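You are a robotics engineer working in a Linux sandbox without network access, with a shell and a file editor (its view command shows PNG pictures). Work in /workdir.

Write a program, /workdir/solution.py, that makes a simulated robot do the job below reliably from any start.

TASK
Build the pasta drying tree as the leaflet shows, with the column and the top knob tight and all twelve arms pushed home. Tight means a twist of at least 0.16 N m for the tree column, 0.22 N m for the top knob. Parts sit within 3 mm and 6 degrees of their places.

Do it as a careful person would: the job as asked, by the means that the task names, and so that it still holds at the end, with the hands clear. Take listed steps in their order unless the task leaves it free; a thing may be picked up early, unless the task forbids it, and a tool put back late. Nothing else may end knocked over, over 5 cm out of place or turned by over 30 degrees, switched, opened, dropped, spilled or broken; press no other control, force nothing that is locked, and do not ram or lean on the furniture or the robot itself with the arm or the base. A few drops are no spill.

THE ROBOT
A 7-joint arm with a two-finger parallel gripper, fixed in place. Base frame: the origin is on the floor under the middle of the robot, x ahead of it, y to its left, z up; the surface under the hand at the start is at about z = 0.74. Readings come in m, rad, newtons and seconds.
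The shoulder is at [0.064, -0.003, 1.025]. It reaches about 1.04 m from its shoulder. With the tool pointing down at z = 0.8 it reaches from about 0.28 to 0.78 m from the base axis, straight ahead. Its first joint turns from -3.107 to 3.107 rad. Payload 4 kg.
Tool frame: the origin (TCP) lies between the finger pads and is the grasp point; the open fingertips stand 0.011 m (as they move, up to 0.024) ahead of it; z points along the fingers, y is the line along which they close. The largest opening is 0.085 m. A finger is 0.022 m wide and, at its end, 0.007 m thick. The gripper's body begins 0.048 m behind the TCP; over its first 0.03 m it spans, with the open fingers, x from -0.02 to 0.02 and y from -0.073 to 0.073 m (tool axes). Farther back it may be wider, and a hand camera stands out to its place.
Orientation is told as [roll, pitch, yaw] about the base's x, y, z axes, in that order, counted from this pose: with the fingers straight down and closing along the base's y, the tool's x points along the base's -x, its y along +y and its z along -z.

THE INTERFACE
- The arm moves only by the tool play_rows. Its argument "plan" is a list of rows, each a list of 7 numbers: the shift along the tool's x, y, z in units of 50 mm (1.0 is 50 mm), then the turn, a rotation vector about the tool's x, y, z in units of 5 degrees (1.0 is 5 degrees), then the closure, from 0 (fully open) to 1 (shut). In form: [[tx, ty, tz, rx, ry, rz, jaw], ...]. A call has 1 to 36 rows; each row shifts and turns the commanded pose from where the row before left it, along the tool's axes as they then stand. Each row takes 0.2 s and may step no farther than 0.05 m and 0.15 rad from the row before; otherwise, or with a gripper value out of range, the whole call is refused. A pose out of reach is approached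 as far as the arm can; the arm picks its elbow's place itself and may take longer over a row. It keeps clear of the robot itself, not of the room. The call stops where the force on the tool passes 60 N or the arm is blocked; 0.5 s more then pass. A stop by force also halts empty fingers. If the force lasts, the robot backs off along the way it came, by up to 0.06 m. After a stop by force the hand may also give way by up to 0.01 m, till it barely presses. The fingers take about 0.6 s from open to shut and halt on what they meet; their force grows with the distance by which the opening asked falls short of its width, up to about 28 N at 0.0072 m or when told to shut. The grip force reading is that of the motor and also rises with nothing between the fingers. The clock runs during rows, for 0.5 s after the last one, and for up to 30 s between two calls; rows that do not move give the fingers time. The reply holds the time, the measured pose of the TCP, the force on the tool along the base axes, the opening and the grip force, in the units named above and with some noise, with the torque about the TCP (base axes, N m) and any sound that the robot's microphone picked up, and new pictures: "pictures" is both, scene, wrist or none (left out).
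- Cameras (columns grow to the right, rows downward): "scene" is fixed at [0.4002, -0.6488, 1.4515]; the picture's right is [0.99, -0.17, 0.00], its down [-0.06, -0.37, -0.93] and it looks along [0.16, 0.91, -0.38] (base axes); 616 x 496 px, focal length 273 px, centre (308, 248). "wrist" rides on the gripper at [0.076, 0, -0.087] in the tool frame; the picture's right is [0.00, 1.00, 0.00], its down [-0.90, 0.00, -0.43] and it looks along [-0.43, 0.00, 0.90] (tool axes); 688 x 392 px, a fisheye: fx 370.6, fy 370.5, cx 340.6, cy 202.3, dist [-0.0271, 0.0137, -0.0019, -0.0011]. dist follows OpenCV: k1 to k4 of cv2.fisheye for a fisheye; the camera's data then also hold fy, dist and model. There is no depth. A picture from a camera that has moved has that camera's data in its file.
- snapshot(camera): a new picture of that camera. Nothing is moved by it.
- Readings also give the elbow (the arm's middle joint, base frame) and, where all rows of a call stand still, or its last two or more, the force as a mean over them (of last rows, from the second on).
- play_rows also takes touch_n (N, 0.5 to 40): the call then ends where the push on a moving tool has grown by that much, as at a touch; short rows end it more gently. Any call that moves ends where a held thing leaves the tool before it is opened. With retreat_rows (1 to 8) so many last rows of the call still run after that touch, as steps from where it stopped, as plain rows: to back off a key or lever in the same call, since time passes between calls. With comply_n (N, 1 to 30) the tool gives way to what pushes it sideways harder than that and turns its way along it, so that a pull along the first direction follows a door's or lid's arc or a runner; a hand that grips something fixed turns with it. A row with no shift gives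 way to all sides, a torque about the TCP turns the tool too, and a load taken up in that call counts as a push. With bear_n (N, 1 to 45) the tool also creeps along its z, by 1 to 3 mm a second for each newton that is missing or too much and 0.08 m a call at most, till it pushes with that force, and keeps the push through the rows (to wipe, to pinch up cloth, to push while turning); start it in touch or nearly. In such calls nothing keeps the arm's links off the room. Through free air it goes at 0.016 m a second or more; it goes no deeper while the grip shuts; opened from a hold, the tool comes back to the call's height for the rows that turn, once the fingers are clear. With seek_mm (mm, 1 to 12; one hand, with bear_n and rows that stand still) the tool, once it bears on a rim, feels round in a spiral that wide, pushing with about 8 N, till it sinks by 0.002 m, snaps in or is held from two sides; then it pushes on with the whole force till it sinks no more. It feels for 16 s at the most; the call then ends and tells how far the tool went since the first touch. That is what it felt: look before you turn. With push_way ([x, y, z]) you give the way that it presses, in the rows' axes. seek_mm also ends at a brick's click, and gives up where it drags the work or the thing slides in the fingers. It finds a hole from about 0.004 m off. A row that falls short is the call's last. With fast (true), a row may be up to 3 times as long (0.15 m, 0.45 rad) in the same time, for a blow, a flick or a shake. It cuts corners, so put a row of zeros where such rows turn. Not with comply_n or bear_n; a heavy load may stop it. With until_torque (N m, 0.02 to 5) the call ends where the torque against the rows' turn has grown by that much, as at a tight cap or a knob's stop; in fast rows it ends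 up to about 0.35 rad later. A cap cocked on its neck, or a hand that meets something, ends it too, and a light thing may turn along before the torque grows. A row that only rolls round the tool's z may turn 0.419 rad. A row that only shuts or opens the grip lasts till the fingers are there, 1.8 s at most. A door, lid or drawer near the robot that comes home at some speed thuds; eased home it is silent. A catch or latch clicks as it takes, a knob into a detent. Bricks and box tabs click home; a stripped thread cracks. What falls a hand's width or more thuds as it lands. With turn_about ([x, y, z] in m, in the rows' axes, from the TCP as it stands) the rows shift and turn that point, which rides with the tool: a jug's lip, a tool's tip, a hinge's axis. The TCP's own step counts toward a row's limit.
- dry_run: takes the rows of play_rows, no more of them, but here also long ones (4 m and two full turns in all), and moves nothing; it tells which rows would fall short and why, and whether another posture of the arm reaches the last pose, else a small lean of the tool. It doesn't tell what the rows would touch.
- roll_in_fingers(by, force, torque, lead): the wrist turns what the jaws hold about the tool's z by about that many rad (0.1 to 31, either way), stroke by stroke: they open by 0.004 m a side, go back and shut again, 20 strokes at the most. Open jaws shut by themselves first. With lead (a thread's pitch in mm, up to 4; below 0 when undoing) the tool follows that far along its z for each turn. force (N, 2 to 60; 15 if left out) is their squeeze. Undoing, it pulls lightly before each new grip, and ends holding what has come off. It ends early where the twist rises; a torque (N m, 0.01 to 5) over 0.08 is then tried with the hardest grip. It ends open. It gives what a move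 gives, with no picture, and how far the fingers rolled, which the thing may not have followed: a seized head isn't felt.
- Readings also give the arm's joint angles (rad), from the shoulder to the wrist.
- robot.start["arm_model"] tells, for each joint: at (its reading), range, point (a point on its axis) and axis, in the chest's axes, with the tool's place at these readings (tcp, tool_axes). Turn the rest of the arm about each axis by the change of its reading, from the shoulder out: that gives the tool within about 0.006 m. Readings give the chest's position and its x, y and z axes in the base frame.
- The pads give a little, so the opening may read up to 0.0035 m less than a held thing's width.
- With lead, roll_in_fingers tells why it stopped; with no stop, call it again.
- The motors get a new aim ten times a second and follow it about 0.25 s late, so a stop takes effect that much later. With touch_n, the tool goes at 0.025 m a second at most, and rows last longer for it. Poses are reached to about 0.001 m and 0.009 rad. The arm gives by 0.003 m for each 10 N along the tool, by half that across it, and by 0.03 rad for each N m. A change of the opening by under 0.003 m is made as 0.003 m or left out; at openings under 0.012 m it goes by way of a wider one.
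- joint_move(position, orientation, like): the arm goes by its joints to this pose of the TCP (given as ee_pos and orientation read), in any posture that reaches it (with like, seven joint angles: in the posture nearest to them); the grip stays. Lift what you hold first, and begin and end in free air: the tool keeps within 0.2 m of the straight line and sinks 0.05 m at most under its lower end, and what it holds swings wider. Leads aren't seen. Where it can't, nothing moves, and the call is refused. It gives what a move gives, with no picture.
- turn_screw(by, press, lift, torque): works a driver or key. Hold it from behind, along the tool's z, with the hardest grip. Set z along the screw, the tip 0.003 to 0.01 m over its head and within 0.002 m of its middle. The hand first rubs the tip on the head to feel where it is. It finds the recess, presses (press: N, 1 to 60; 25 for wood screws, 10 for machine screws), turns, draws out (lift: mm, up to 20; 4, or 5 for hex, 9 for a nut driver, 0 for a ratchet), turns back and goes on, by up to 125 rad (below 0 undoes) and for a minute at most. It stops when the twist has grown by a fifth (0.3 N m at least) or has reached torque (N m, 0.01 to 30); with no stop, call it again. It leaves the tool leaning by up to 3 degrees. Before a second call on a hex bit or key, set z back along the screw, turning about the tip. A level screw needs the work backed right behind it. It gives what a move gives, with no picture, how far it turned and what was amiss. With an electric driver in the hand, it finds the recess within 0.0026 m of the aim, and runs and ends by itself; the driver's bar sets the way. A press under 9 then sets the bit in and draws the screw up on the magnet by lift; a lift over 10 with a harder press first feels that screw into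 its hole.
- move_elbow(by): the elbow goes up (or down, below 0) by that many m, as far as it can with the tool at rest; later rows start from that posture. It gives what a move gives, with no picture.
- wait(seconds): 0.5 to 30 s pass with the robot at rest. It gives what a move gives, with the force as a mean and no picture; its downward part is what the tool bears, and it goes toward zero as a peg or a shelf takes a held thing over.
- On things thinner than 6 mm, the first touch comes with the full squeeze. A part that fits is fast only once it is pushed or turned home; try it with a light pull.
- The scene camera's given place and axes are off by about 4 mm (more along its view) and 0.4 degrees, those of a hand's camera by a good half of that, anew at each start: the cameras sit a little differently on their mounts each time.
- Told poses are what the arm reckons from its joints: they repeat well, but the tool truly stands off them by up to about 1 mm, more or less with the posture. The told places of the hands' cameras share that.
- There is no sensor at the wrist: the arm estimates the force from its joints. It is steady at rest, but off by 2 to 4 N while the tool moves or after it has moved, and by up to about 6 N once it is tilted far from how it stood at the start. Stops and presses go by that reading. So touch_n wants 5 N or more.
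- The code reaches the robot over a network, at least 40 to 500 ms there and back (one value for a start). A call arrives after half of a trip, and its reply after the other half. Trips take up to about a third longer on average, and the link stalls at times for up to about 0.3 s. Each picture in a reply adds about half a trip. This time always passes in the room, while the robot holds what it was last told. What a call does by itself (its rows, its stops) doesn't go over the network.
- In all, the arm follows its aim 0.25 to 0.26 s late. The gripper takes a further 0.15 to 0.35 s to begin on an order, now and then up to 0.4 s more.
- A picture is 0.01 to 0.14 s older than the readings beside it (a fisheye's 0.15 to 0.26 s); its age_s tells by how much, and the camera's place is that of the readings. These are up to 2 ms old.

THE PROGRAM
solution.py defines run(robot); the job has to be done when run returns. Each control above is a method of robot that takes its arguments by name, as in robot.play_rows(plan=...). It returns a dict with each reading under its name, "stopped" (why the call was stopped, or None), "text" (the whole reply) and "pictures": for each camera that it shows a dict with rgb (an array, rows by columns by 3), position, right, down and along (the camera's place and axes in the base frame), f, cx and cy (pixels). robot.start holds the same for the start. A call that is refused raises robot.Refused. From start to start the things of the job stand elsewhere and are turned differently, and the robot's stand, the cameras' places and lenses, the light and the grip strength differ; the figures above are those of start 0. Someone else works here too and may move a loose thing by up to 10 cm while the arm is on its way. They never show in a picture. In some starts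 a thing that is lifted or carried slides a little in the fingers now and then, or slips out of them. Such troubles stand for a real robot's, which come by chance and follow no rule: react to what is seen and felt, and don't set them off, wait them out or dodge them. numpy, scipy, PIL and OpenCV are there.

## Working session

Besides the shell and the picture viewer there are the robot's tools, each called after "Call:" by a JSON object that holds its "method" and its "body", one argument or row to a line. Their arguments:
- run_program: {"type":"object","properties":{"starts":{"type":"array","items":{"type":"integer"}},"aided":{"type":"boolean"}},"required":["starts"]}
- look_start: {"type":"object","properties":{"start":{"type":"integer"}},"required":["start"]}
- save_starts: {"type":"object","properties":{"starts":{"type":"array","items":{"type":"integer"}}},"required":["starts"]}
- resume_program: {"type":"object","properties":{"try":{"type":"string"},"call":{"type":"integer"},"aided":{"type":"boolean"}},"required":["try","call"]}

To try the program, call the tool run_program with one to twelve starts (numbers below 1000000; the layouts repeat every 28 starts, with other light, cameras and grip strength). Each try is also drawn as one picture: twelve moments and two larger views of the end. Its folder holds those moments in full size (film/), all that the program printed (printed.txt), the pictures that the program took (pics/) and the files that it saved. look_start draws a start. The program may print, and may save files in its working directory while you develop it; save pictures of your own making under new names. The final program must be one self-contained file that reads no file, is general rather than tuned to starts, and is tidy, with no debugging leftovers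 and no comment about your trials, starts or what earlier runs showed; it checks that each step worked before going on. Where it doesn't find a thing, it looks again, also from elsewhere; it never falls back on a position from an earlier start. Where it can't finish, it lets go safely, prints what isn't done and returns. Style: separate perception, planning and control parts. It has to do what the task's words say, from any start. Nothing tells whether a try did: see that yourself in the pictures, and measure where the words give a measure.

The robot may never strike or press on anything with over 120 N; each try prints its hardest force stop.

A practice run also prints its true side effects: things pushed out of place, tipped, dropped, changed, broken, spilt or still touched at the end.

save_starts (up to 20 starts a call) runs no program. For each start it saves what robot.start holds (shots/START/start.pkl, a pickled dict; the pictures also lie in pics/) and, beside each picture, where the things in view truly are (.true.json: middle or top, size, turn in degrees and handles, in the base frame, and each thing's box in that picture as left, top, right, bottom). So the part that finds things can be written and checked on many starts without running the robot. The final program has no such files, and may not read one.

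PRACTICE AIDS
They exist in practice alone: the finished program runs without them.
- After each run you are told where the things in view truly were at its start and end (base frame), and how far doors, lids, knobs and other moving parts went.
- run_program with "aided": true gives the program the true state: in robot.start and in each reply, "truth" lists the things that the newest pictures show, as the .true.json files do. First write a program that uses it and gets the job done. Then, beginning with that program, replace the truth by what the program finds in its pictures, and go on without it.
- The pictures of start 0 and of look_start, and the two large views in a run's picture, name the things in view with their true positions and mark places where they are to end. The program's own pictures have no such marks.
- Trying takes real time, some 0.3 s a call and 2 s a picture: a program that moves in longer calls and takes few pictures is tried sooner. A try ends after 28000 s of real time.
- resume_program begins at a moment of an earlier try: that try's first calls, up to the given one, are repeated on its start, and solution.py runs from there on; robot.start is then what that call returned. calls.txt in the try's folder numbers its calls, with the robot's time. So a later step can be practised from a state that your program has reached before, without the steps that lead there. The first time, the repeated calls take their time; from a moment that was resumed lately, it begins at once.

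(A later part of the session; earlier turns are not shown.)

```bash
cd /workdir && cat runs/048_start16/trace.txt | head -80; cat src/60_control.py src/40_planning.py
```

```text
[0 0s c0] STEP looking over the table
[12 20s c0]    ! play_rows out of reach, approached as far as the arm can: row 3 (row 3: the arm would meet the robot's body
[14 22s c0]    ! play_rows out of reach, approached as far as the arm can: row 1 (row 1: the arm would meet the robot's body
[16 24s c0]    ! play_rows out of reach, approached as far as the arm can: row 1 (row 1: the arm would meet the robot's body
[16 24s c0] TROUBLE the arm fell short of a pose
[17 24s c0]    ! play_rows out of reach, approached as far as the arm can: row 1 (row 1: the arm would meet the robot's body
[19 26s c0]    ! play_rows out of reach, approached as far as the arm can: row 1 (row 1: the arm would meet the robot's body
[21 28s c0]    ! play_rows out of reach, approached as far as the arm can: row 1 (row 1: the arm would meet the robot's body
[23 29s c0]    ! play_rows out of reach, approached as far as the arm can: row 1 (row 1: the arm would meet the robot's body
[23 29s c0] TROUBLE the arm fell short of a pose
[24 30s c0]    ! play_rows out of reach, approached as far as the arm can: row 1 (row 1: the arm would meet the robot's body
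[26 32s c0]    ! play_rows out of reach, approached as far as the arm can: row 1 (row 1: the arm would meet the robot's body
[28 33s c0]    ! play_rows out of reach, approached as far as the arm can: row 1 (row 1: the arm would meet the robot's body
[30 35s c0]    ! play_rows out of reach, approached as far as the arm can: row 1 (row 1: the arm would meet the robot's body
[30 35s c0] TROUBLE the arm fell short of a pose
[31 36s c0]    ! play_rows out of reach, approached as far as the arm can: row 1 (row 1: the arm would meet the robot's body
[33 37s c0]    ! play_rows out of reach, approached as far as the arm can: row 1 (row 1: the arm would meet the robot's body
[35 39s c0]    ! play_rows out of reach, approached as far as the arm can: row 1 (row 1: the arm would meet the robot's body
[37 40s c0]    ! play_rows out of reach, approached as far as the arm can: row 1 (row 1: the arm would meet the robot's body
[37 40s c0] TROUBLE the arm fell short of a pose
[38 41s c0]    ! play_rows out of reach, approached as far as the arm can: row 1 (row 1: the arm would meet the robot's body
[40 43s c0]    ! play_rows out of reach, approached as far as the arm can: row 1 (row 1: the arm would meet the robot's body
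[42 44s c0]    ! play_rows out of reach, approached as far as the arm can: row 1 (row 1: the arm would meet the robot's body
[44 46s c0]    ! play_rows out of reach, approached as far as the arm can: row 1 (row 1: the arm would meet the robot's body
[44 46s c0] TROUBLE the arm fell short of a pose
[45 47s c0]    ! play_rows out of reach, approached as far as the arm can: row 1 (row 1: the arm would meet the robot's body
[47 48s c0]    ! play_rows out of reach, approached as far as the arm can: row 1 (row 1: the arm would meet the robot's body
[49 50s c0]    ! play_rows out of reach, approached as far as the arm can: row 1 (row 1: the arm would meet the robot's body
[51 52s c0]    ! play_rows out of reach, approached as far as the arm can: row 1 (row 1: the arm would meet the robot's body
[51 52s c0] TROUBLE the arm fell short of a pose
[52 52s c0]    ! play_rows out of reach, approached as far as the arm can: row 1 (row 1: the arm would meet the robot's body
[54 54s c0]    ! play_rows out of reach, approached as far as the arm can: row 1 (row 1: the arm would meet the robot's body
[56 56s c0]    ! play_rows out of reach, approached as far as the arm can: row 1 (row 1: the arm would meet the robot's body
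[58 58s c0]    ! play_rows out of reach, approached as far as the arm can: row 1 (row 1: the arm would meet the robot's body
[58 58s c0] TROUBLE the arm fell short of a pose
# ======================================================================================
# Control: rows for the arm and the fingers
# ======================================================================================

class Arm:
    """Turns poses and paths into rows, and keeps the latest readings and what is in the hand."""

    SHIFT_UNIT, TURN_UNIT, MAX_ROWS = 0.05, np.radians(5), 36

    def __init__(self, robot):
        self.robot = robot
        self.kin = Kinematics(robot.start)
        self.closure, self.held = 0.0, None
        self.read(robot.start)
        self.aim = self.pose

    def read(self, reply):
        self.reply = reply
        self.pose = Pose(np.array(reply["ee_pos"]),
                         Rotation.from_euler("xyz", reply["orientation"]).as_matrix() @ TOOL_DOWN)
        self.opening = reply["width"]
        self.force = np.array(reply.get("mean force", reply["force"]))

    def call(self, control, **arguments):
        try:
            self.read(getattr(self.robot, control)(**arguments))
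        except self.robot.Refused as refusal:
            raise Trouble(f"the robot refused {control}: {refusal}") from refusal
        return self.reply["stopped"]

    def posture(self):
        """The elbow-up posture for the present pose, on the winding that the wrist really has."""
        q = self.kin.inverse(self.pose)
        roll = self.reply["joint angles"][6]
        q[5] = roll + wrap(q[5] - roll)
        return q

    def load(self):
        return self.held.part(self.pose)

    def spheres(self, opening=None):
        """Spheres round the hand, opened to this width if that is wider, and round what it holds."""
        hand = hand_spheres(max(self.opening, opening or 0.0))
        return np.vstack([hand, self.held.spheres()]) if self.held else hand

    def grips(self, kind):
        """Whether the fingers are as far apart as a part of this kind is wide."""
        return abs(self.opening - kind.grip_width + 0.001) < 0.004

    def play(self, poses, **options):
        """Steps the commanded pose through the poses; returns why it stopped early, or None."""
        poses = self.line(self.aim, poses[0], 0.049, 0.148) + poses[1:]
        for first in range(0, len(poses), self.MAX_ROWS):
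            aims = [self.aim, *poses[first:first + self.MAX_ROWS]]
            rows = [np.r_[one.local(other.p) / self.SHIFT_UNIT, turn_vector(one.R.T @ other.R) / self.TURN_UNIT,
                          self.closure].tolist() for one, other in itertools.pairwise(aims)]
            stop = self.call("play_rows", plan=rows, **options)
            shift, turn = aims[-1].gap(self.pose)
            stop = stop or (FELL_SHORT if shift > 0.015 or turn > 0.05 else None)
            self.aim = self.pose if stop else aims[-1]
            if self.held and (self.opening < 0.004 or "left the tool" in (stop or "")):
                kind, self.held = self.held.kind, None
                raise Lost(f"the {kind.name} has left the fingers")
            if stop:
                return stop
        return None

    def line(self, start, goal, step=0.04, turn=0.13):
        """Poses along the straight line, at most one step apart."""
        shift, angle = start.gap(goal)
        count = int(max(1, np.ceil(shift / step), np.ceil(angle / turn)))
        return [start.towards(goal, (i + 1) / count) for i in range(count)]

    def push(self, goal, step=0.003, **options):
        """Goes straight towards a goal at which something may be in the way."""
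        return self.play(self.line(self.aim, goal, step) + [goal], **options)

    def move(self, goal, step=0.02):
        """Goes straight to a goal through free air."""
        if stop := self.play(self.line(self.aim, goal, step) + [goal]):
            raise Trouble(f"a straight move was stopped: {stop}")
        self.settle()

    def settle(self):
        """In free air, takes the measured pose as a hint of where the commanded one really is."""
        self.aim = self.aim.towards(self.pose, 0.6)

    def travel(self, goal, obstacles, opening=None):
        """Goes to the goal round the obstacles; empty fingers take on the opening on the way."""
        q_goal = self.kin.inverse(goal)
        if self.kin.margin(q_goal) < -0.06:
            raise NoWay("a pose is out of reach")
        spheres = self.spheres(None if self.held else opening)
        for _ in range(3):
            self.keep_elbow_up()
            legs = RoadMap(self.kin, self.posture(), q_goal, spheres, obstacles).legs()
            if legs is None:
                raise NoWay("there is no clear path to a pose")
            if opening is not None and not self.held:
                self.closure = self.closure_for(opening)
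            stop = self.follow(self.paced(legs, goal), obstacles)
            if stop not in (None, FELL_SHORT):
                raise Trouble(f"the arm was stopped on its way: {stop}")
            if self.pose.gap(goal)[0] < 0.008 and stop is None:
                return
        raise NoWay("the arm fell short of a pose")

    def follow(self, poses, obstacles):
        """Plays a path; where the arm's links pass near something, in short stretches with the elbow kept up."""
        postures = self.kin.inverse(stack(poses))
        tight = self.kin.link_clearance(postures, obstacles).min() < 0.045
        for stretch in np.array_split(np.arange(len(poses)), -(-len(poses) // 7) if tight else 1):
            if stop := self.play([poses[i] for i in stretch]):
                return stop
            self.settle()
            self.keep_elbow_up(self.kin.ELBOW_PLAY if tight else 0.08)
        return None

    def paced(self, legs, goal):
        """Row poses along dense legs, with a rest at each corner."""
        poses = []
        for leg in legs:
            shifts = np.linalg.norm(np.diff(leg.p, axis=0), axis=1) / 0.04
            turns = np.linalg.norm(turn_vector(leg.R[1:] @ np.swapaxes(leg.R[:-1], 1, 2)), axis=1) / 0.13
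            effort = np.r_[0, np.cumsum(np.maximum(shifts, turns))]
            for mark in np.linspace(0, effort[-1], int(np.ceil(effort[-1])) + 1)[1:]:
                index = np.interp(mark, effort, np.arange(len(effort)))
                low = min(int(index), len(effort) - 2)
                pose = leg[low].towards(leg[low + 1], index - low)
                poses += self.line(poses[-1] if poses else self.aim, pose, 0.049, 0.148)
            poses += poses[-1:]
        return poses[:-1] + self.line(poses[-1] if poses else self.aim, goal) + [goal]

    def keep_elbow_up(self, slack=0.08):
        """Paths are planned for the elbow at its highest, but it drifts aside as the arm moves."""
        if np.linalg.norm(self.kin.forward(self.posture())[0] - self.reply["elbow"]) > slack:
            self.call("move_elbow", by=0.3)
            self.settle()

    @staticmethod
    def closure_for(opening):
        return float(np.clip(1 - opening / MAX_OPENING, 0, 1))

    def grip(self, opening):
        self.closure = self.closure_for(opening)
        self.play([self.aim])

    def roll(self, angle, pitch):
        """Rolls what is between the fingers clockwise down a thread; returns how far, and whether it stopped."""
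        stop = self.call("roll_in_fingers", by=angle, force=20, torque=0.1, lead=1000 * pitch)
        self.aim, self.closure = self.pose, self.closure_for(self.opening)
        return self.reply["fingers rolled"], bool(stop)

    def picture(self):
        """A picture of the hand camera, taken once the arm is at rest."""
        self.play([self.aim], pictures="wrist")
        return self.reply["pictures"]["wrist"]


# ======================================================================================
# Planning: kinematics, clearances, paths
# ======================================================================================

def finger_spheres(opening):
    """Rows of (x, y, z, radius) in the tool frame that fill the two finger pads."""
    tip, inner = fingertip_reach(opening), opening / 2
    one = [(x, inner + 0.0035, tip - s, 0.0035)
           for s in (0.0035, 0.010, 0.017, 0.024, 0.031) for x in (-0.0078, 0.0, 0.0078)]
    one += [(x, inner + 0.008, tip - s, 0.005) for s in (0.020, 0.030) for x in (-0.005, 0.005)]
    return np.array(one + [(x, -y, z, r) for x, y, z, r in one])


def body_spheres(opening):
    """The same for the finger links, the gripper's body, the cameras and the wrist."""
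    tip, inner = fingertip_reach(opening), opening / 2
    one = [(x, inner + 0.008, tip - 0.045, 0.009) for x in (-0.011, 0.011)]
    one += [(x, inner + 0.023, tip - 0.051, 0.009) for x in (-0.006, 0.006)]
    one += [(0, 0.027, -0.066, 0.02), (0, 0.044 + inner / 4, -0.066, 0.02), (0.06, 0.025, -0.14, 0.025)]
    middle = [(0, 0, -0.068, 0.02), (-0.044, 0, -0.088, 0.016), (-0.044, 0, -0.106, 0.016),
              (0.080, 0, -0.094, 0.024), (0.05, 0, -0.11, 0.014), (0, 0, -0.31, 0.055)]
    middle += [(0, 0, -z, 0.04) for z in (0.115, 0.145, 0.18, 0.22, 0.26)]
    return np.array(one + [(x, -y, z, r) for x, y, z, r in one] + middle)


def hand_spheres(opening):
    return np.vstack([finger_spheres(opening), body_spheres(opening)])


def carried(poses, spheres):
    return poses.p[..., None, :] + spheres[:, :3] @ np.swapaxes(poses.R, -1, -2)


def clearance(pts, radii, obstacles):
    """For each set of spheres the smallest gap to the obstacles; gaps over 5 cm are not told apart."""
    gap = np.full(len(pts), 0.05)
    centres = pts.mean(1)
    spans = (np.linalg.norm(pts - centres[:, None], axis=-1) + radii).max(1)
    for shape in obstacles:
        near = shape.distance(centres) - spans < gap
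        if near.any():
            gap[near] = np.minimum(gap[near], (shape.distance(pts[near]) - radii).min(-1))
    return gap


class Kinematics:
    """The arm with its elbow up: a posture is joints 1, 2, 4, 5, 6 and 7."""

    LOW = np.array([-2.9, -0.6, 0.16, -2.4, 0.35, -2.95])
    HIGH = np.array([2.9, 1.7, 2.47, 2.4, 2.0, 2.95])
    LINK_RADIUS, ELBOW_PLAY = 0.055, 0.04

    def __init__(self, start):
        model = start["arm_model"]
        point = np.array(model["point"])
        chest, axes = np.array(start["chest position"]), np.array(start["chest axes"])
        self.shoulder = chest + np.array([point[0, 0], point[0, 1], point[1, 2]]) @ axes
        self.upper = np.linalg.norm(point[3] - point[1])
        self.fore = np.linalg.norm(point[5] - point[3])
        self.hand = np.linalg.norm(np.array(model["tcp"]) - point[5])

    def inverse(self, poses):
        d = poses.p - self.hand * poses.R[..., 2] - self.shoulder
        out = np.hypot(d[..., 0], d[..., 1])
        bend = (out ** 2 + d[..., 2] ** 2 - self.upper ** 2 - self.fore ** 2) / (2 * self.upper * self.fore)
        q1, q4 = bearing(d), np.arccos(np.clip(bend, -1, 1))
        q2 = np.arctan2(out, d[..., 2]) - np.arctan2(self.fore * np.sin(q4), self.upper + self.fore * np.cos(q4))
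        m = np.swapaxes(about(2, q1) @ about(1, q2 + q4), -1, -2) @ poses.R @ about(2, np.pi)
        q5 = -np.arctan2(m[..., 1, 2], m[..., 0, 2])
        q6 = np.arccos(np.clip(m[..., 2, 2], -1, 1))
        q7 = -np.arctan2(m[..., 2, 1], -m[..., 2, 0])
        return np.stack([q1, q2, q4, q5, q6, q7], -1)

    def forward(self, q):
        """Elbow, wrist and tool pose."""
        upper = about(2, q[..., 0]) @ about(1, q[..., 1])
        fore = upper @ about(1, q[..., 2])
        R = fore @ about(2, -q[..., 3]) @ about(1, q[..., 4]) @ about(2, np.pi - q[..., 5])
        elbow = self.shoulder + self.upper * upper[..., 2]
        wrist = elbow + self.fore * fore[..., 2]
        return elbow, wrist, Pose(wrist + self.hand * R[..., 2], R)

    def margin(self, q):
        """How far the posture is from the nearest end of a joint's working range."""
        return np.minimum(q - self.LOW, self.HIGH - q).min(-1)

    def link_clearance(self, q, obstacles):
        elbow, wrist, _ = self.forward(q)
        fore, upper = np.arange(6) / 6, np.array([0.15, 0.3, 0.45])
        pts = [elbow + t * (wrist - elbow) for t in fore] + [elbow + t * (self.shoulder - elbow) for t in upper]
        return clearance(np.stack(pts, -2), self.LINK_RADIUS + self.ELBOW_PLAY * (1 - np.r_[fore, upper]), obstacles)

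    def gaps(self, q, spheres, obstacles):
        """The least room between the arm with these spheres on its tool, the obstacles and itself."""
        elbow, _, poses = self.forward(q)
        pts, upper = carried(poses, spheres), (elbow - self.shoulder)[:, None]
        along = np.clip(dot(pts - self.shoulder, upper) / self.upper ** 2, 0, 1)
        own = np.linalg.norm(pts - self.shoulder - along[..., None] * upper, axis=-1) - spheres[:, 3] - self.LINK_RADIUS
        return np.min([own.min(1), clearance(pts, spheres[:, 3], obstacles), self.link_clearance(q, obstacles)], 0)

    def bearing_of(self, point):
        return bearing(np.asarray(point) - self.shoulder)

    def range_of(self, point):
        return level_distance(point, self.shoulder)


class RoadMap:
    """Finds a path between two postures that is straight in joint space from corner to corner."""

    MARGINS = ((0.02, 0.2), (0.008, 0.04))      # the room wanted, and how fast it has to grow from the ends
    EFFORT = np.array([1.6, 1.6, 1.2, 1.0, 1.0, 1.0])
    MAX_CHECKS = 500

    def __init__(self, kinematics, q_from, q_to, spheres, obstacles):
        self.kin, self.spheres, self.obstacles = kinematics, spheres, obstacles
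        self.nodes = np.array([q_from, q_to])
        self.end_gaps = self.kin.gaps(self.nodes, spheres, obstacles)
        self.end_places = carried(self.kin.forward(self.nodes)[2], spheres[::8])
        self.edges = {}

    def legs(self):
        """Dense stacks of tool poses from corner to corner, or None."""
        chain = [0, 1]
        if not self.clear(0, 1, 0):
            self.nodes = np.vstack([self.nodes, self.candidates()])
            chain = self.search(0) or self.search(1)
        return chain and [self.kin.forward(self.between(a, b, 0.01))[2] for a, b in zip(chain, chain[1:])]

    def candidates(self):
        """Postures beside both ends, and ones above the direct way that are drawn in or upright."""
        ends, found = self.nodes[:2], []
        poses = self.kin.forward(ends)[2]
        for way, distance in itertools.product(itertools.product((-1, 0, 1), (-1, 0, 1), (-1, 0)), (0.04, 0.11)):
            for rise in (0, distance):
                found.append(self.postures(poses.shifted(distance * poses.R @ unit(way) + rise * UP), ends))
        line = np.linspace(*ends, 5)
        poses = self.kin.forward(line)[2]
        righting = turn_matrix(unit(np.cross(poses.axis, -UP)) * np.arccos(np.clip(-poses.axis[:, 2:], -1, 1)))
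        for rise, inward, R in itertools.product(
                (0.03, 0.08, 0.15, 0.23, 0.32, 0.42), (0.0, 0.08, 0.17, 0.28, -0.08), (poses.R, righting @ poses.R)):
            found.append(self.postures(Pose(poses.p + rise * UP - inward * heading(line[:, 0]), R), line))
        q = np.vstack(found)
        q = np.vstack([q, q + np.random.default_rng(0).normal(0, (0.25, 0.15, 0.15, 0.3, 0.3, 0.8), q.shape)])
        return q[self.kin.margin(q) >= 0]

    def postures(self, poses, like):
        q = self.kin.inverse(poses)
        q[:, 5] = np.clip(like[:, 5] + wrap(q[:, 5] - like[:, 5]), self.kin.LOW[5], self.kin.HIGH[5])
        return q

    def free(self, q):
        """For each of the margins, which of the postures keep it."""
        places = carried(self.kin.forward(q)[2], self.spheres[::8])
        travel = np.linalg.norm(places[:, None] - self.end_places, axis=-1).mean(-1)
        gaps = self.kin.gaps(q, self.spheres, self.obstacles)
        return [gaps >= np.minimum(room, (self.end_gaps - 0.001 + growth * travel).min(1))
                for room, growth in self.MARGINS]

    def between(self, a, b, step):
        one, other = self.nodes[[a, b]]
        return np.linspace(one, other, int(np.abs(other - one).max() / step) + 2)

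    def clear(self, a, b, tier):
        edge = min(a, b), max(a, b)
        if edge not in self.edges:
            self.edges[edge] = [free.all() for free in self.free(self.between(a, b, 0.035))]
        return self.edges[edge][tier]

    def search(self, tier):
        """Grows a tree of nodes from each end, short detours first, until the two meet."""
        cost = np.linalg.norm((self.nodes[:, None] - self.nodes) * self.EFFORT, axis=-1)
        free, trees = self.free(self.nodes)[tier], ({0: None}, {1: None})
        order = [node for node in np.argsort(cost[0] + cost[1]) if free[node] and node > 1]
        limit = len(self.edges) + self.MAX_CHECKS
        for node in [1] + order[:30] + order[::7] + order:
            for end, tree in enumerate(trees):
                if node not in tree:
                    near = sorted(tree, key=lambda other: cost[node, other])[:2] + [end]
                    tree.update(itertools.islice(((node, other) for other in near if self.clear(node, other, tier)), 1))
            if node in trees[0] and node in trees[1]:
                return self.shortened(self.branch(trees[0], node)[::-1] + self.branch(trees[1], node)[1:], tier)
            if len(self.edges) > limit:
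                break
        return None

    @staticmethod
    def branch(tree, node):
        chain = [node]
        while tree[chain[-1]] is not None:
            chain.append(tree[chain[-1]])
        return chain

    def shortened(self, chain, tier):
        kept = chain[:1]
        while kept[-1] != chain[-1]:
            kept.append(next(node for node in chain[::-1] if self.clear(kept[-1], node, tier)))
        return kept
```

View /workdir/runs/048_start16/film.png

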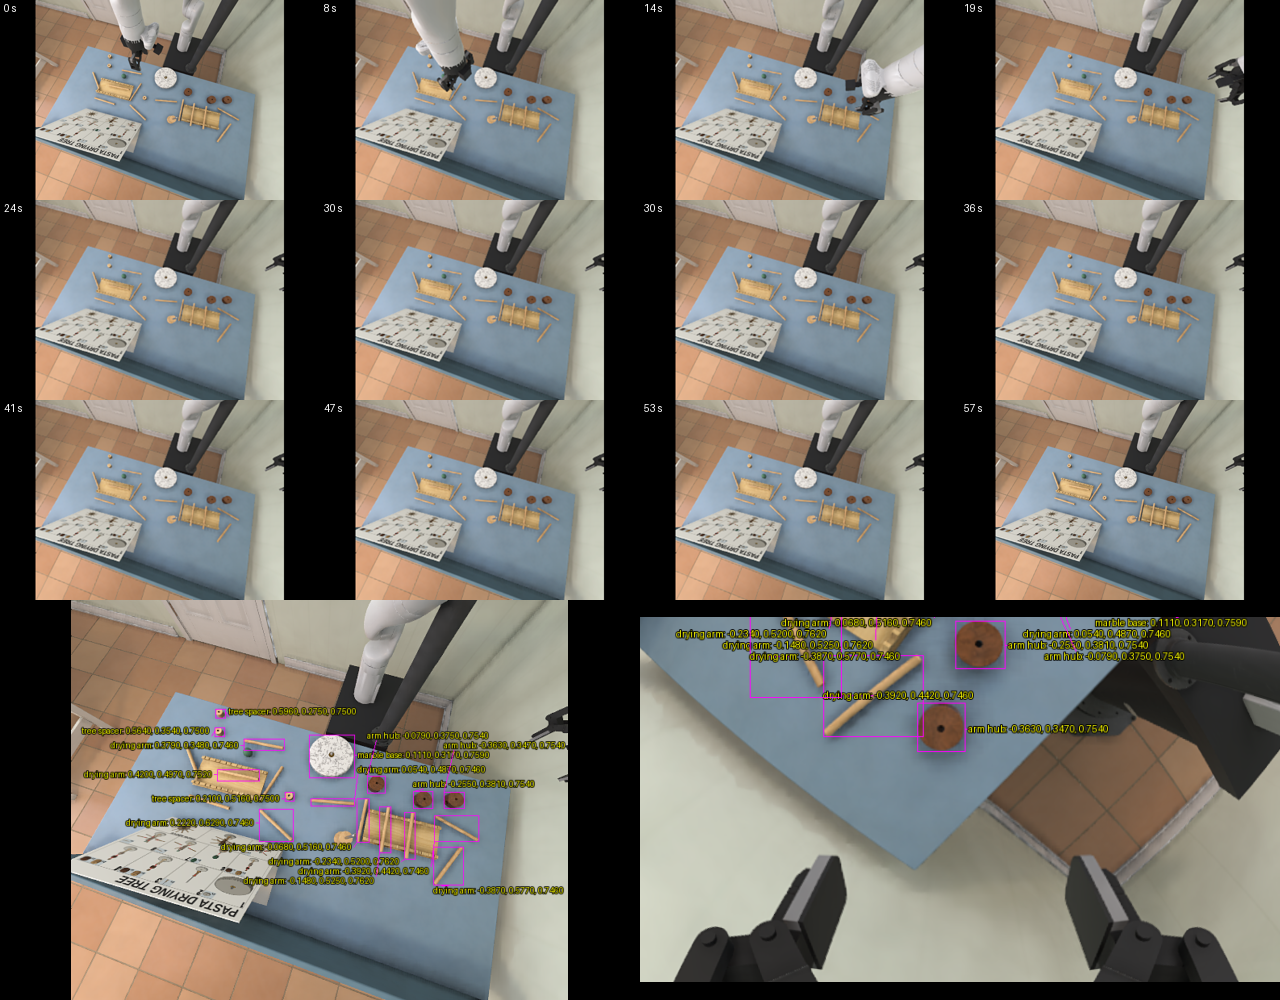

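```bash
cd /workdir && cat src/70_looking.py && cat tmp/rundbg.py
```

```text
# ======================================================================================
# Control: looking
# ======================================================================================

class Eyes:
    """Takes the hand camera to where it is needed and keeps the scene up to date."""

    SWEEP_STEP, SWEEP_HEIGHT, SAFE_HEIGHT = np.radians(17), 1.175, 1.04
    SWEEPS = ((0.52, 0.0, 0.0), (0.44, 0.5, 0.35), (0.56, 0.25, -0.3), (0.38, 0.75, 0.0))
    HOLE_CONTRAST, TREE_MOVED, TREE_TURNED = 0.17, 0.0025, np.radians(3)

    def __init__(self, arm, scene, planner):
        self.arm, self.kin, self.scene, self.planner = arm, arm.kin, scene, planner
        self.camera, self.latest = HandCamera(), None
        self.bearings, self.sweeps = [], 0

    def look(self):
        """A view from where the hand is, without what the held part hides."""
        picture = self.arm.picture()
        if self.camera.table_tint is None:
            self.camera.learn_tint([picture])
        self.latest = View(self.camera, picture, self.arm.opening)
        return self.latest.without([self.arm.load()] if self.arm.held else [])

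    def look_from(self, poses, costs, opening=None):
        """A view from the best of the poses that can be reached."""
        spheres = self.arm.spheres(None if self.arm.held else opening)
        poses = self.planner.best_viewpoints(stack(poses), np.array(costs), spheres, self.arm.posture())
        for pose in poses[:2] + poses[3:40:8]:
            with contextlib.suppress(NoWay):
                self.arm.travel(pose, self.scene.obstacles(), opening)
                return self.look()
        raise NoWay("there is no room to look from")

    def look_at(self, point, side, slant, distance, spread=np.pi, aims=((0.35, 0.0),)):
        """A view of the point, as nearly as there is room from this side, at this slant and from so far."""
        options = list(itertools.product(
            np.arange(-spread, spread + 0.01, np.pi / 12), (0, -0.15, 0.15, -0.35), (0, 0.04, 0.09, 0.16), aims))
        poses = [aimed_at(point, side + a, slant + b, distance + c, *aim) for a, b, c, aim in options]
        return self.look_from(poses, [abs(a) + 1.5 * abs(b) + 5 * c for a, b, c, _ in options])

    def look_down_on(self, point, turn, distance):
        """A view from straight above, with the camera on this side as seen from the robot."""
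        options = list(itertools.product(np.radians(np.arange(-150, 151, 15)), (0.3, 0.15, 0.45), (0, 0.05, 0.12, 0.2)))
        poses = [aimed_at(point, self.kin.bearing_of(point) + a, 0.0, distance + c, b) for a, b, c in options]
        return self.look_from(poses, [abs(a - turn) + abs(b - 0.3) + 8 * c for a, b, c in options], MAX_OPENING)

    def look_across(self, part):
        """Two views of a part on the table, one from either side of it."""
        across = bearing(part.pose.axis) + np.pi / 2
        self.arm.grip(MAX_OPENING / 2)
        return [self.look_at(part.middle, across + turn, 0.4, 0.22, aims=((0.3, 0.0), (0.3, 0.4), (0.3, -0.4)))
                for turn in (0, np.pi)]

    # ---- the table

    def station(self, at, distance, twist, height):
        return holding(CAMERA_PLACE, at_height(self.kin.shoulder + distance * heading(at), height),
                       tool_axes(at - np.pi / 2 + twist))

    def first_sweep(self):
        """Views along an arc over the table: to the left, then to the right, as far as the table goes."""
        arm, views, self.bearings = self.arm, [], []
        arm.move(Pose(at_height(arm.pose.p, max(arm.pose.p[2], self.SAFE_HEIGHT + 0.06)), arm.pose.R))
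        first, (distance, _, twist) = self.kin.bearing_of(arm.pose.p), self.SWEEPS[0]
        for steps, ahead in ((range(8), (0.45, 2.0)), (range(-1, -8, -1), (-1.0, 0.08))):
            for at in first + self.SWEEP_STEP * np.array(steps):
                arm.travel(self.station(at, distance, twist, self.SWEEP_HEIGHT), [Wall(self.SAFE_HEIGHT * UP, UP)])
                views.append(self.look())
                self.bearings.append(at)
                seen = wrap(self.kin.bearing_of(table_points(views[-1:], self.kin.shoulder)) - at)
                if np.sum((seen > ahead[0]) & (seen < ahead[1])) < 200:
                    break
        self.camera.learn_tint([view.picture for view in views])
        return [View(self.camera, view.picture, MAX_OPENING) for view in views]

    def sweep(self):
        """Views along the arc again, each time from somewhere else."""
        self.sweeps += 1
        distance, phase, twist = self.SWEEPS[self.sweeps % len(self.SWEEPS)]
        height = max([self.SWEEP_HEIGHT] + [part.reversed().p[2] + 0.14 for part in self.scene.mounted])
        bearings, views = np.sort(self.bearings) + (phase - 0.5) * self.SWEEP_STEP, []
        options = list(itertools.product((0, 0.06), (0, 0.05)))
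        for at in bearings[::1 if self.kin.bearing_of(self.arm.pose.p) < bearings.mean() else -1]:
            with contextlib.suppress(NoWay):
                poses = [self.station(at, distance - less, twist, height + rise) for less, rise in options]
                views.append(self.look_from(poses, [8 * (less + rise) for less, rise in options], MAX_OPENING))
        if not views:
            raise Trouble("there is no way to look over the table")
        return views

    def survey(self):
        """Finds the table and all that is on it, and the camera's mounting error."""
        scene, views = self.scene, self.first_sweep()
        scene.table = find_table(views, scene.shoulder)
        scene.leaflet = find_leaflet(views, scene.table)
        scene.racks = find_racks([view.without(scene.screens()) for view in views], scene.table)
        finder = Finder(views, scene)
        bases = finder.standing(BASE)
        if not (bases and finder.standing(COLUMN)):
            views += self.sweep()
        self.calibrate(bases[:1] + finder.standing(HUB)[:3], views)
        self.take_stock(views)
        views += [self.look_down_on(scene.base.middle, turn, distance)
                  for turn, distance in ((-2.2, 0.33), (-1.6, 0.22), (0.0, 0.22), (1.6, 0.22), (2.2, 0.33))]
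        self.calibrate([scene.base] + scene.of_kind(HUB) + scene.of_kind(SPACER), views)
        self.take_stock(views)

    def calibrate(self, parts, views):
        fit = OutlineFit(parts, [sliding(0.01)] * len(parts), views, calibrate=True)
        fit.run(0.012)
        fit.run(0.004)

    def take_stock(self, views):
        """Finds the racks, the base, the tree on it and the parts that are still loose."""
        scene = self.scene
        scene.racks = find_racks([view.without(scene.screens()) for view in views], scene.table) or scene.racks
        bases = Finder(views, replace(scene, mounted=[])).standing(BASE, 0.35 if scene.mounted else 0.6)
        if not scene.mounted:
            if not bases:
                raise Lost("the base was not found")
            scene.base = bases[0]
        else:
            if bases and level_distance(bases[0].middle, scene.base.middle) > 0.004:
                scene.move_tree(bases[0].middle - scene.base.middle)
            self.check_tree()
            if not all(arm.support for arm in scene.built(ARM)):
                self.inspect_arms()
        finder, scene.loose = Finder(views, scene), []
        for kind, count in KIT.items():
            if left := count - len(scene.built(kind)) - bool(self.arm.held and self.arm.held.kind is kind):
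                scene.loose += sorted(finder.all_of(kind, left), key=scene.trust, reverse=True)[:left]
        trace("stock", ' '.join(f"{part.kind.name[0]}{part.support:.2f}" + ('' if part.plumb or part.kind is ARM else f'{part.middle.round(3)}{part.pose.axis.round(2)}') for part in scene.loose))

    # ---- single parts

    def refit(self, part, views):
        """A better estimate of a loose part, which takes its place in the scene."""
        views = [view.without([thing for thing in self.scene.mounted if thing.middle[2] > part.middle[2]])
                 for view in views]
        if part.plumb:
            shift = sighted(part, views, 0.5)
            better = None if shift is None else replace(part, pose=part.pose.shifted(shift))
        else:
            better = seen_lying(part, views)
        if better is None or better.support < 0.4 or part.kind is ARM and self.scene.is_rail(better):
            self.scene.misses.append(part.middle)
            raise Lost(f"the {part.kind.name} is no longer where it was seen")
        trace("refit", part.kind.name, better.support, (better.middle - part.middle) * 1e3, better.middle)
        self.scene.loose[self.scene.loose.index(part)] = better
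        return better

    def hole_turn(self, hub, views):
        """The turn that brings the hub's x onto one of its holes, or None if they are not seen."""
        turn, contrast = hole_yaw(hub, views)
        trace("   yaw", np.degrees(turn), contrast, np.degrees(bearing(hub.pose.R[:, 0]) + turn) % 90)
        return turn if contrast > self.HOLE_CONTRAST else None

    def check_held(self):
        """Takes the pose of the part in the hand from the latest view; an arm has to sit about as it was taken."""
        arm, expected = self.arm, self.arm.load()
        sitting = expected.kind is ARM and sitting_in_hand(expected, arm.pose, self.latest, self.scene.woodwork())
        found = sitting or seen_in_hand(expected, arm.pose, self.latest)
        trace("held", found.kind.name, support(expected, [self.latest]), found.support, "foot",
              expected.pose.local(found.pose.p) @ expected.pose.R.T @ arm.pose.R * 1e3, "tip",
              np.degrees(turn_vector(found.pose.R @ expected.pose.R.T) @ arm.pose.R[:, 1]), arm.opening * 1e3)
        if sitting or found.support > 0.33:
            arm.held = Held(found.kind, found.pose.inverse() @ arm.pose)
        if not arm.grips(found.kind) or found.kind is ARM and not sitting:
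            raise BadGrip(f"the {found.kind.name} has shifted in the fingers")

    # ---- the tree

    def past_arms(self, view):
        """The view without the arms that may hide a part of the trunk."""
        towards = unit(at_height(view.pose.p - self.scene.base.pose.p, 0))
        return view.without([arm for arm in self.scene.built(ARM) if arm.pose.axis @ towards > -0.35])

    def track(self, part, view):
        """Shifts the tree to where the view shows this part of it; returns how far, infinite if it is not seen."""
        shift = sighted(part, [self.past_arms(view)], 0.45, 0.7)
        if shift is None:
            return np.inf
        self.scene.move_tree(shift)
        return np.linalg.norm(shift)

    def trunk(self):
        """What is known to stand on the axis of the tree, as one part."""
        parts = [part for part in self.scene.built(COLUMN, HUB, SPACER) if part.support]
        return stacked(parts) if parts else self.scene.base

    def check_tree(self):
        """Looks from two sides for where the tree stands, for its last part and for the holes of its hubs.

        Returns whether the holes of all hubs were seen.
        """
        scene, hubs, last = self.scene, self.scene.built(HUB), self.scene.built(COLUMN, HUB, SPACER, KNOB)[-1]
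        point = scene.on_axis(min(last.pose.p[2], stack_height(1)) + 0.014 + 0.04 * (last.kind is COLUMN))
        views = [self.look_at(point, bearing(self.arm.pose.world(CAMERA_PLACE) - point), 1.0, 0.21)]
        views.append(self.look_at(point, bearing(views[0].pose.p - point) - np.copysign(1.3, self.arm.posture()[5]),
                                  1.0, 0.21))
        views = [self.past_arms(view) for view in views]
        shift = sighted(self.trunk(), views, 0.5)
        if shift is None:
            raise Lost("the tree is no longer where it was seen")
        scene.move_tree(shift)
        trace("tree", shift * 1e3, scene.base.pose.p)
        if not last.support:
            last.support = float(sighted(last, views, 0.33) is not None)
            scene.mounted = [part for part in scene.mounted if part is not last or last.support]
        turns = {hub: turn for hub in scene.built(HUB) if (turn := self.hole_turn(hub, views)) is not None}
        self.turn_hubs(turns)
        return len(turns) == len(hubs)

    def turn_hubs(self, turns):
        """Takes over measured turns of hubs; hubs that the knob locks can only turn with the whole tree."""
        common = np.median(list(turns.values())) if turns and self.scene.built(KNOB) else 0.0
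        common *= abs(common) > self.TREE_TURNED
        self.scene.move_tree(turn=common)
        for hub, turn in turns.items():
            hub.pose = hub.pose @ spin(turn - common)

    def confirm(self, part):
        """Checks that a part that was put on the axis of the tree is there."""
        if not part.support:
            view = self.look()
            part.support = float(sighted(part, [view], 0.4) is not None)
            if not part.support or self.track(self.trunk(), view) > self.TREE_MOVED:
                self.check_tree()
        if not part.support:
            raise Lost(f"the {part.kind.name} is not on the tree")

    def sight_post(self, post):
        """Looks past the held part at the base or the rod below; returns whether the hand had to go elsewhere."""
        view = self.look()
        self.check_held()
        moved = self.track(post, view.without(self.scene.built(HUB, SPACER)))
        if post.kind is BASE and moved == np.inf:
            raise Lost("the base is no longer where it was seen")
        if post.kind is BASE or moved <= self.TREE_MOVED:
            return False
        self.check_tree()
        return True

    def measure_hole(self, hub, way):
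        """Looks past the held arm at the hole that faces this way; returns its pose as it is seen."""
        aims = list(itertools.product((0.55, 0.35), (-0.3, 0.3)))
        self.look_at(hub.middle + HUB.radius * way, bearing(way), 0.92, 0.22, np.pi / 4, aims)
        self.check_held()
        view = self.past_arms(self.latest.without([self.arm.load()]))
        if self.track(self.trunk(), view) > self.TREE_MOVED:
            self.check_tree()
        offset = hole_offset(hub, max(hole_poses(hub.pose), key=lambda hole: hole.axis @ way).axis, view)
        if offset is None:
            self.check_tree()
        turn, rise = offset or (0.0, 0.0)
        self.turn_hubs({hub: turn})
        return max(self.scene.free_holes(hub), key=lambda hole: hole.axis @ way).shifted(rise * UP)

    def hanging_in(self, hole, views):
        """The arm that the views show in this hole, or None."""
        core = self.scene.built(HUB, SPACER, KNOB)
        arm = seen_in_hole(hole, [view.without(core) for view in views])
        trace("   hanging", arm.support, self.scene.protrusion(arm) * 1e3, np.degrees(np.arcsin(-arm.pose.axis[2])),
              np.degrees(wrap(bearing(arm.pose.axis) - bearing(hole.axis))))
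        return arm if arm.support > 0.3 else None

    def inspect_arms(self):
        """Looks down on all four sides of the tree and takes the arms as they are seen in their holes."""
        scene, hubs = self.scene, self.scene.built(HUB)
        views = [self.look_down_on(hole.advanced(0.11).p, wrap(self.arm.posture()[5]), 0.27)
                 for hole in hole_poses(hubs[1].pose)]
        shift = sighted(self.trunk(), [self.past_arms(view.without(scene.built(KNOB))) for view in views], 0.4)
        if shift is not None:
            scene.move_tree(shift)
        arms = [self.hanging_in(hole, views) for hub in hubs for hole in hole_poses(hub.pose)]
        scene.mounted = scene.built(COLUMN, HUB, SPACER, KNOB) + [arm for arm in arms if arm]


import sys; sys.path.insert(0,'/workdir/tmp')
import pickle, io, glob
import lib
from lib import *
from dbg import canvas, dots, draw, crop, mont
np.set_printoptions(precision=4,suppress=True,linewidth=200)
class _U(pickle.Unpickler):
    def persistent_load(s,pid): return getattr(lib,pid[1])
def thaw(b): return None if b is None else _U(io.BytesIO(b)).load()
def stream(f):
    out=[]
    try:
        with open(f,'rb') as h:
            while True: out.append(pickle.load(h))
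    except (EOFError,FileNotFoundError): pass
    return out
class Run:
    def __init__(s,name):
        s.dir=sorted(glob.glob(f'/workdir/runs/{name}*'))[0]
        s.calls={c['i']:c for c in stream(s.dir+'/calls.pkl')}
        s.states=stream(s.dir+'/states.pkl')
        s.pics=[i for i,c in s.calls.items() if c['pic']]
        s.files=dict(zip(s.pics,sorted(glob.glob(s.dir+'/pics/*_wrist.png'),key=lambda f:int(f.split('/')[-1].split('_')[0]))[1:]))
    def pose(s,i):
        r=s.calls[i]['r']; return Pose(np.array(r['ee_pos']),Rotation.from_euler('xyz',r['orientation']).as_matrix()@TOOL_DOWN)
    def state(s,i):
        c=s.calls.get(i)
        if c and c.get('state'): return thaw(c['state'])
        return thaw([b for k,_,b in s.states if k<=i][-1])
    def picture(s,i):
        p=dict(s.calls[i]['pic']); p['rgb']=cv2.imread(s.files[i])[...,::-1].copy(); return p
    def view(s,i,camera=None):
        return View(camera or s.state(i)['camera'],s.picture(i),s.calls[i]['r']['width'])
    def truth(s,i,name=''):
        return [t for t in s.calls[i]['r'].get('truth',[]) if name in t['name']]
    def arm(s,i):
        st=s.state(i); a=Arm.__new__(Arm); a.kin=st['kin']; a.closure=st['closure']; a.read(s.calls[i]['r']); a.aim=a.pose; return a
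```

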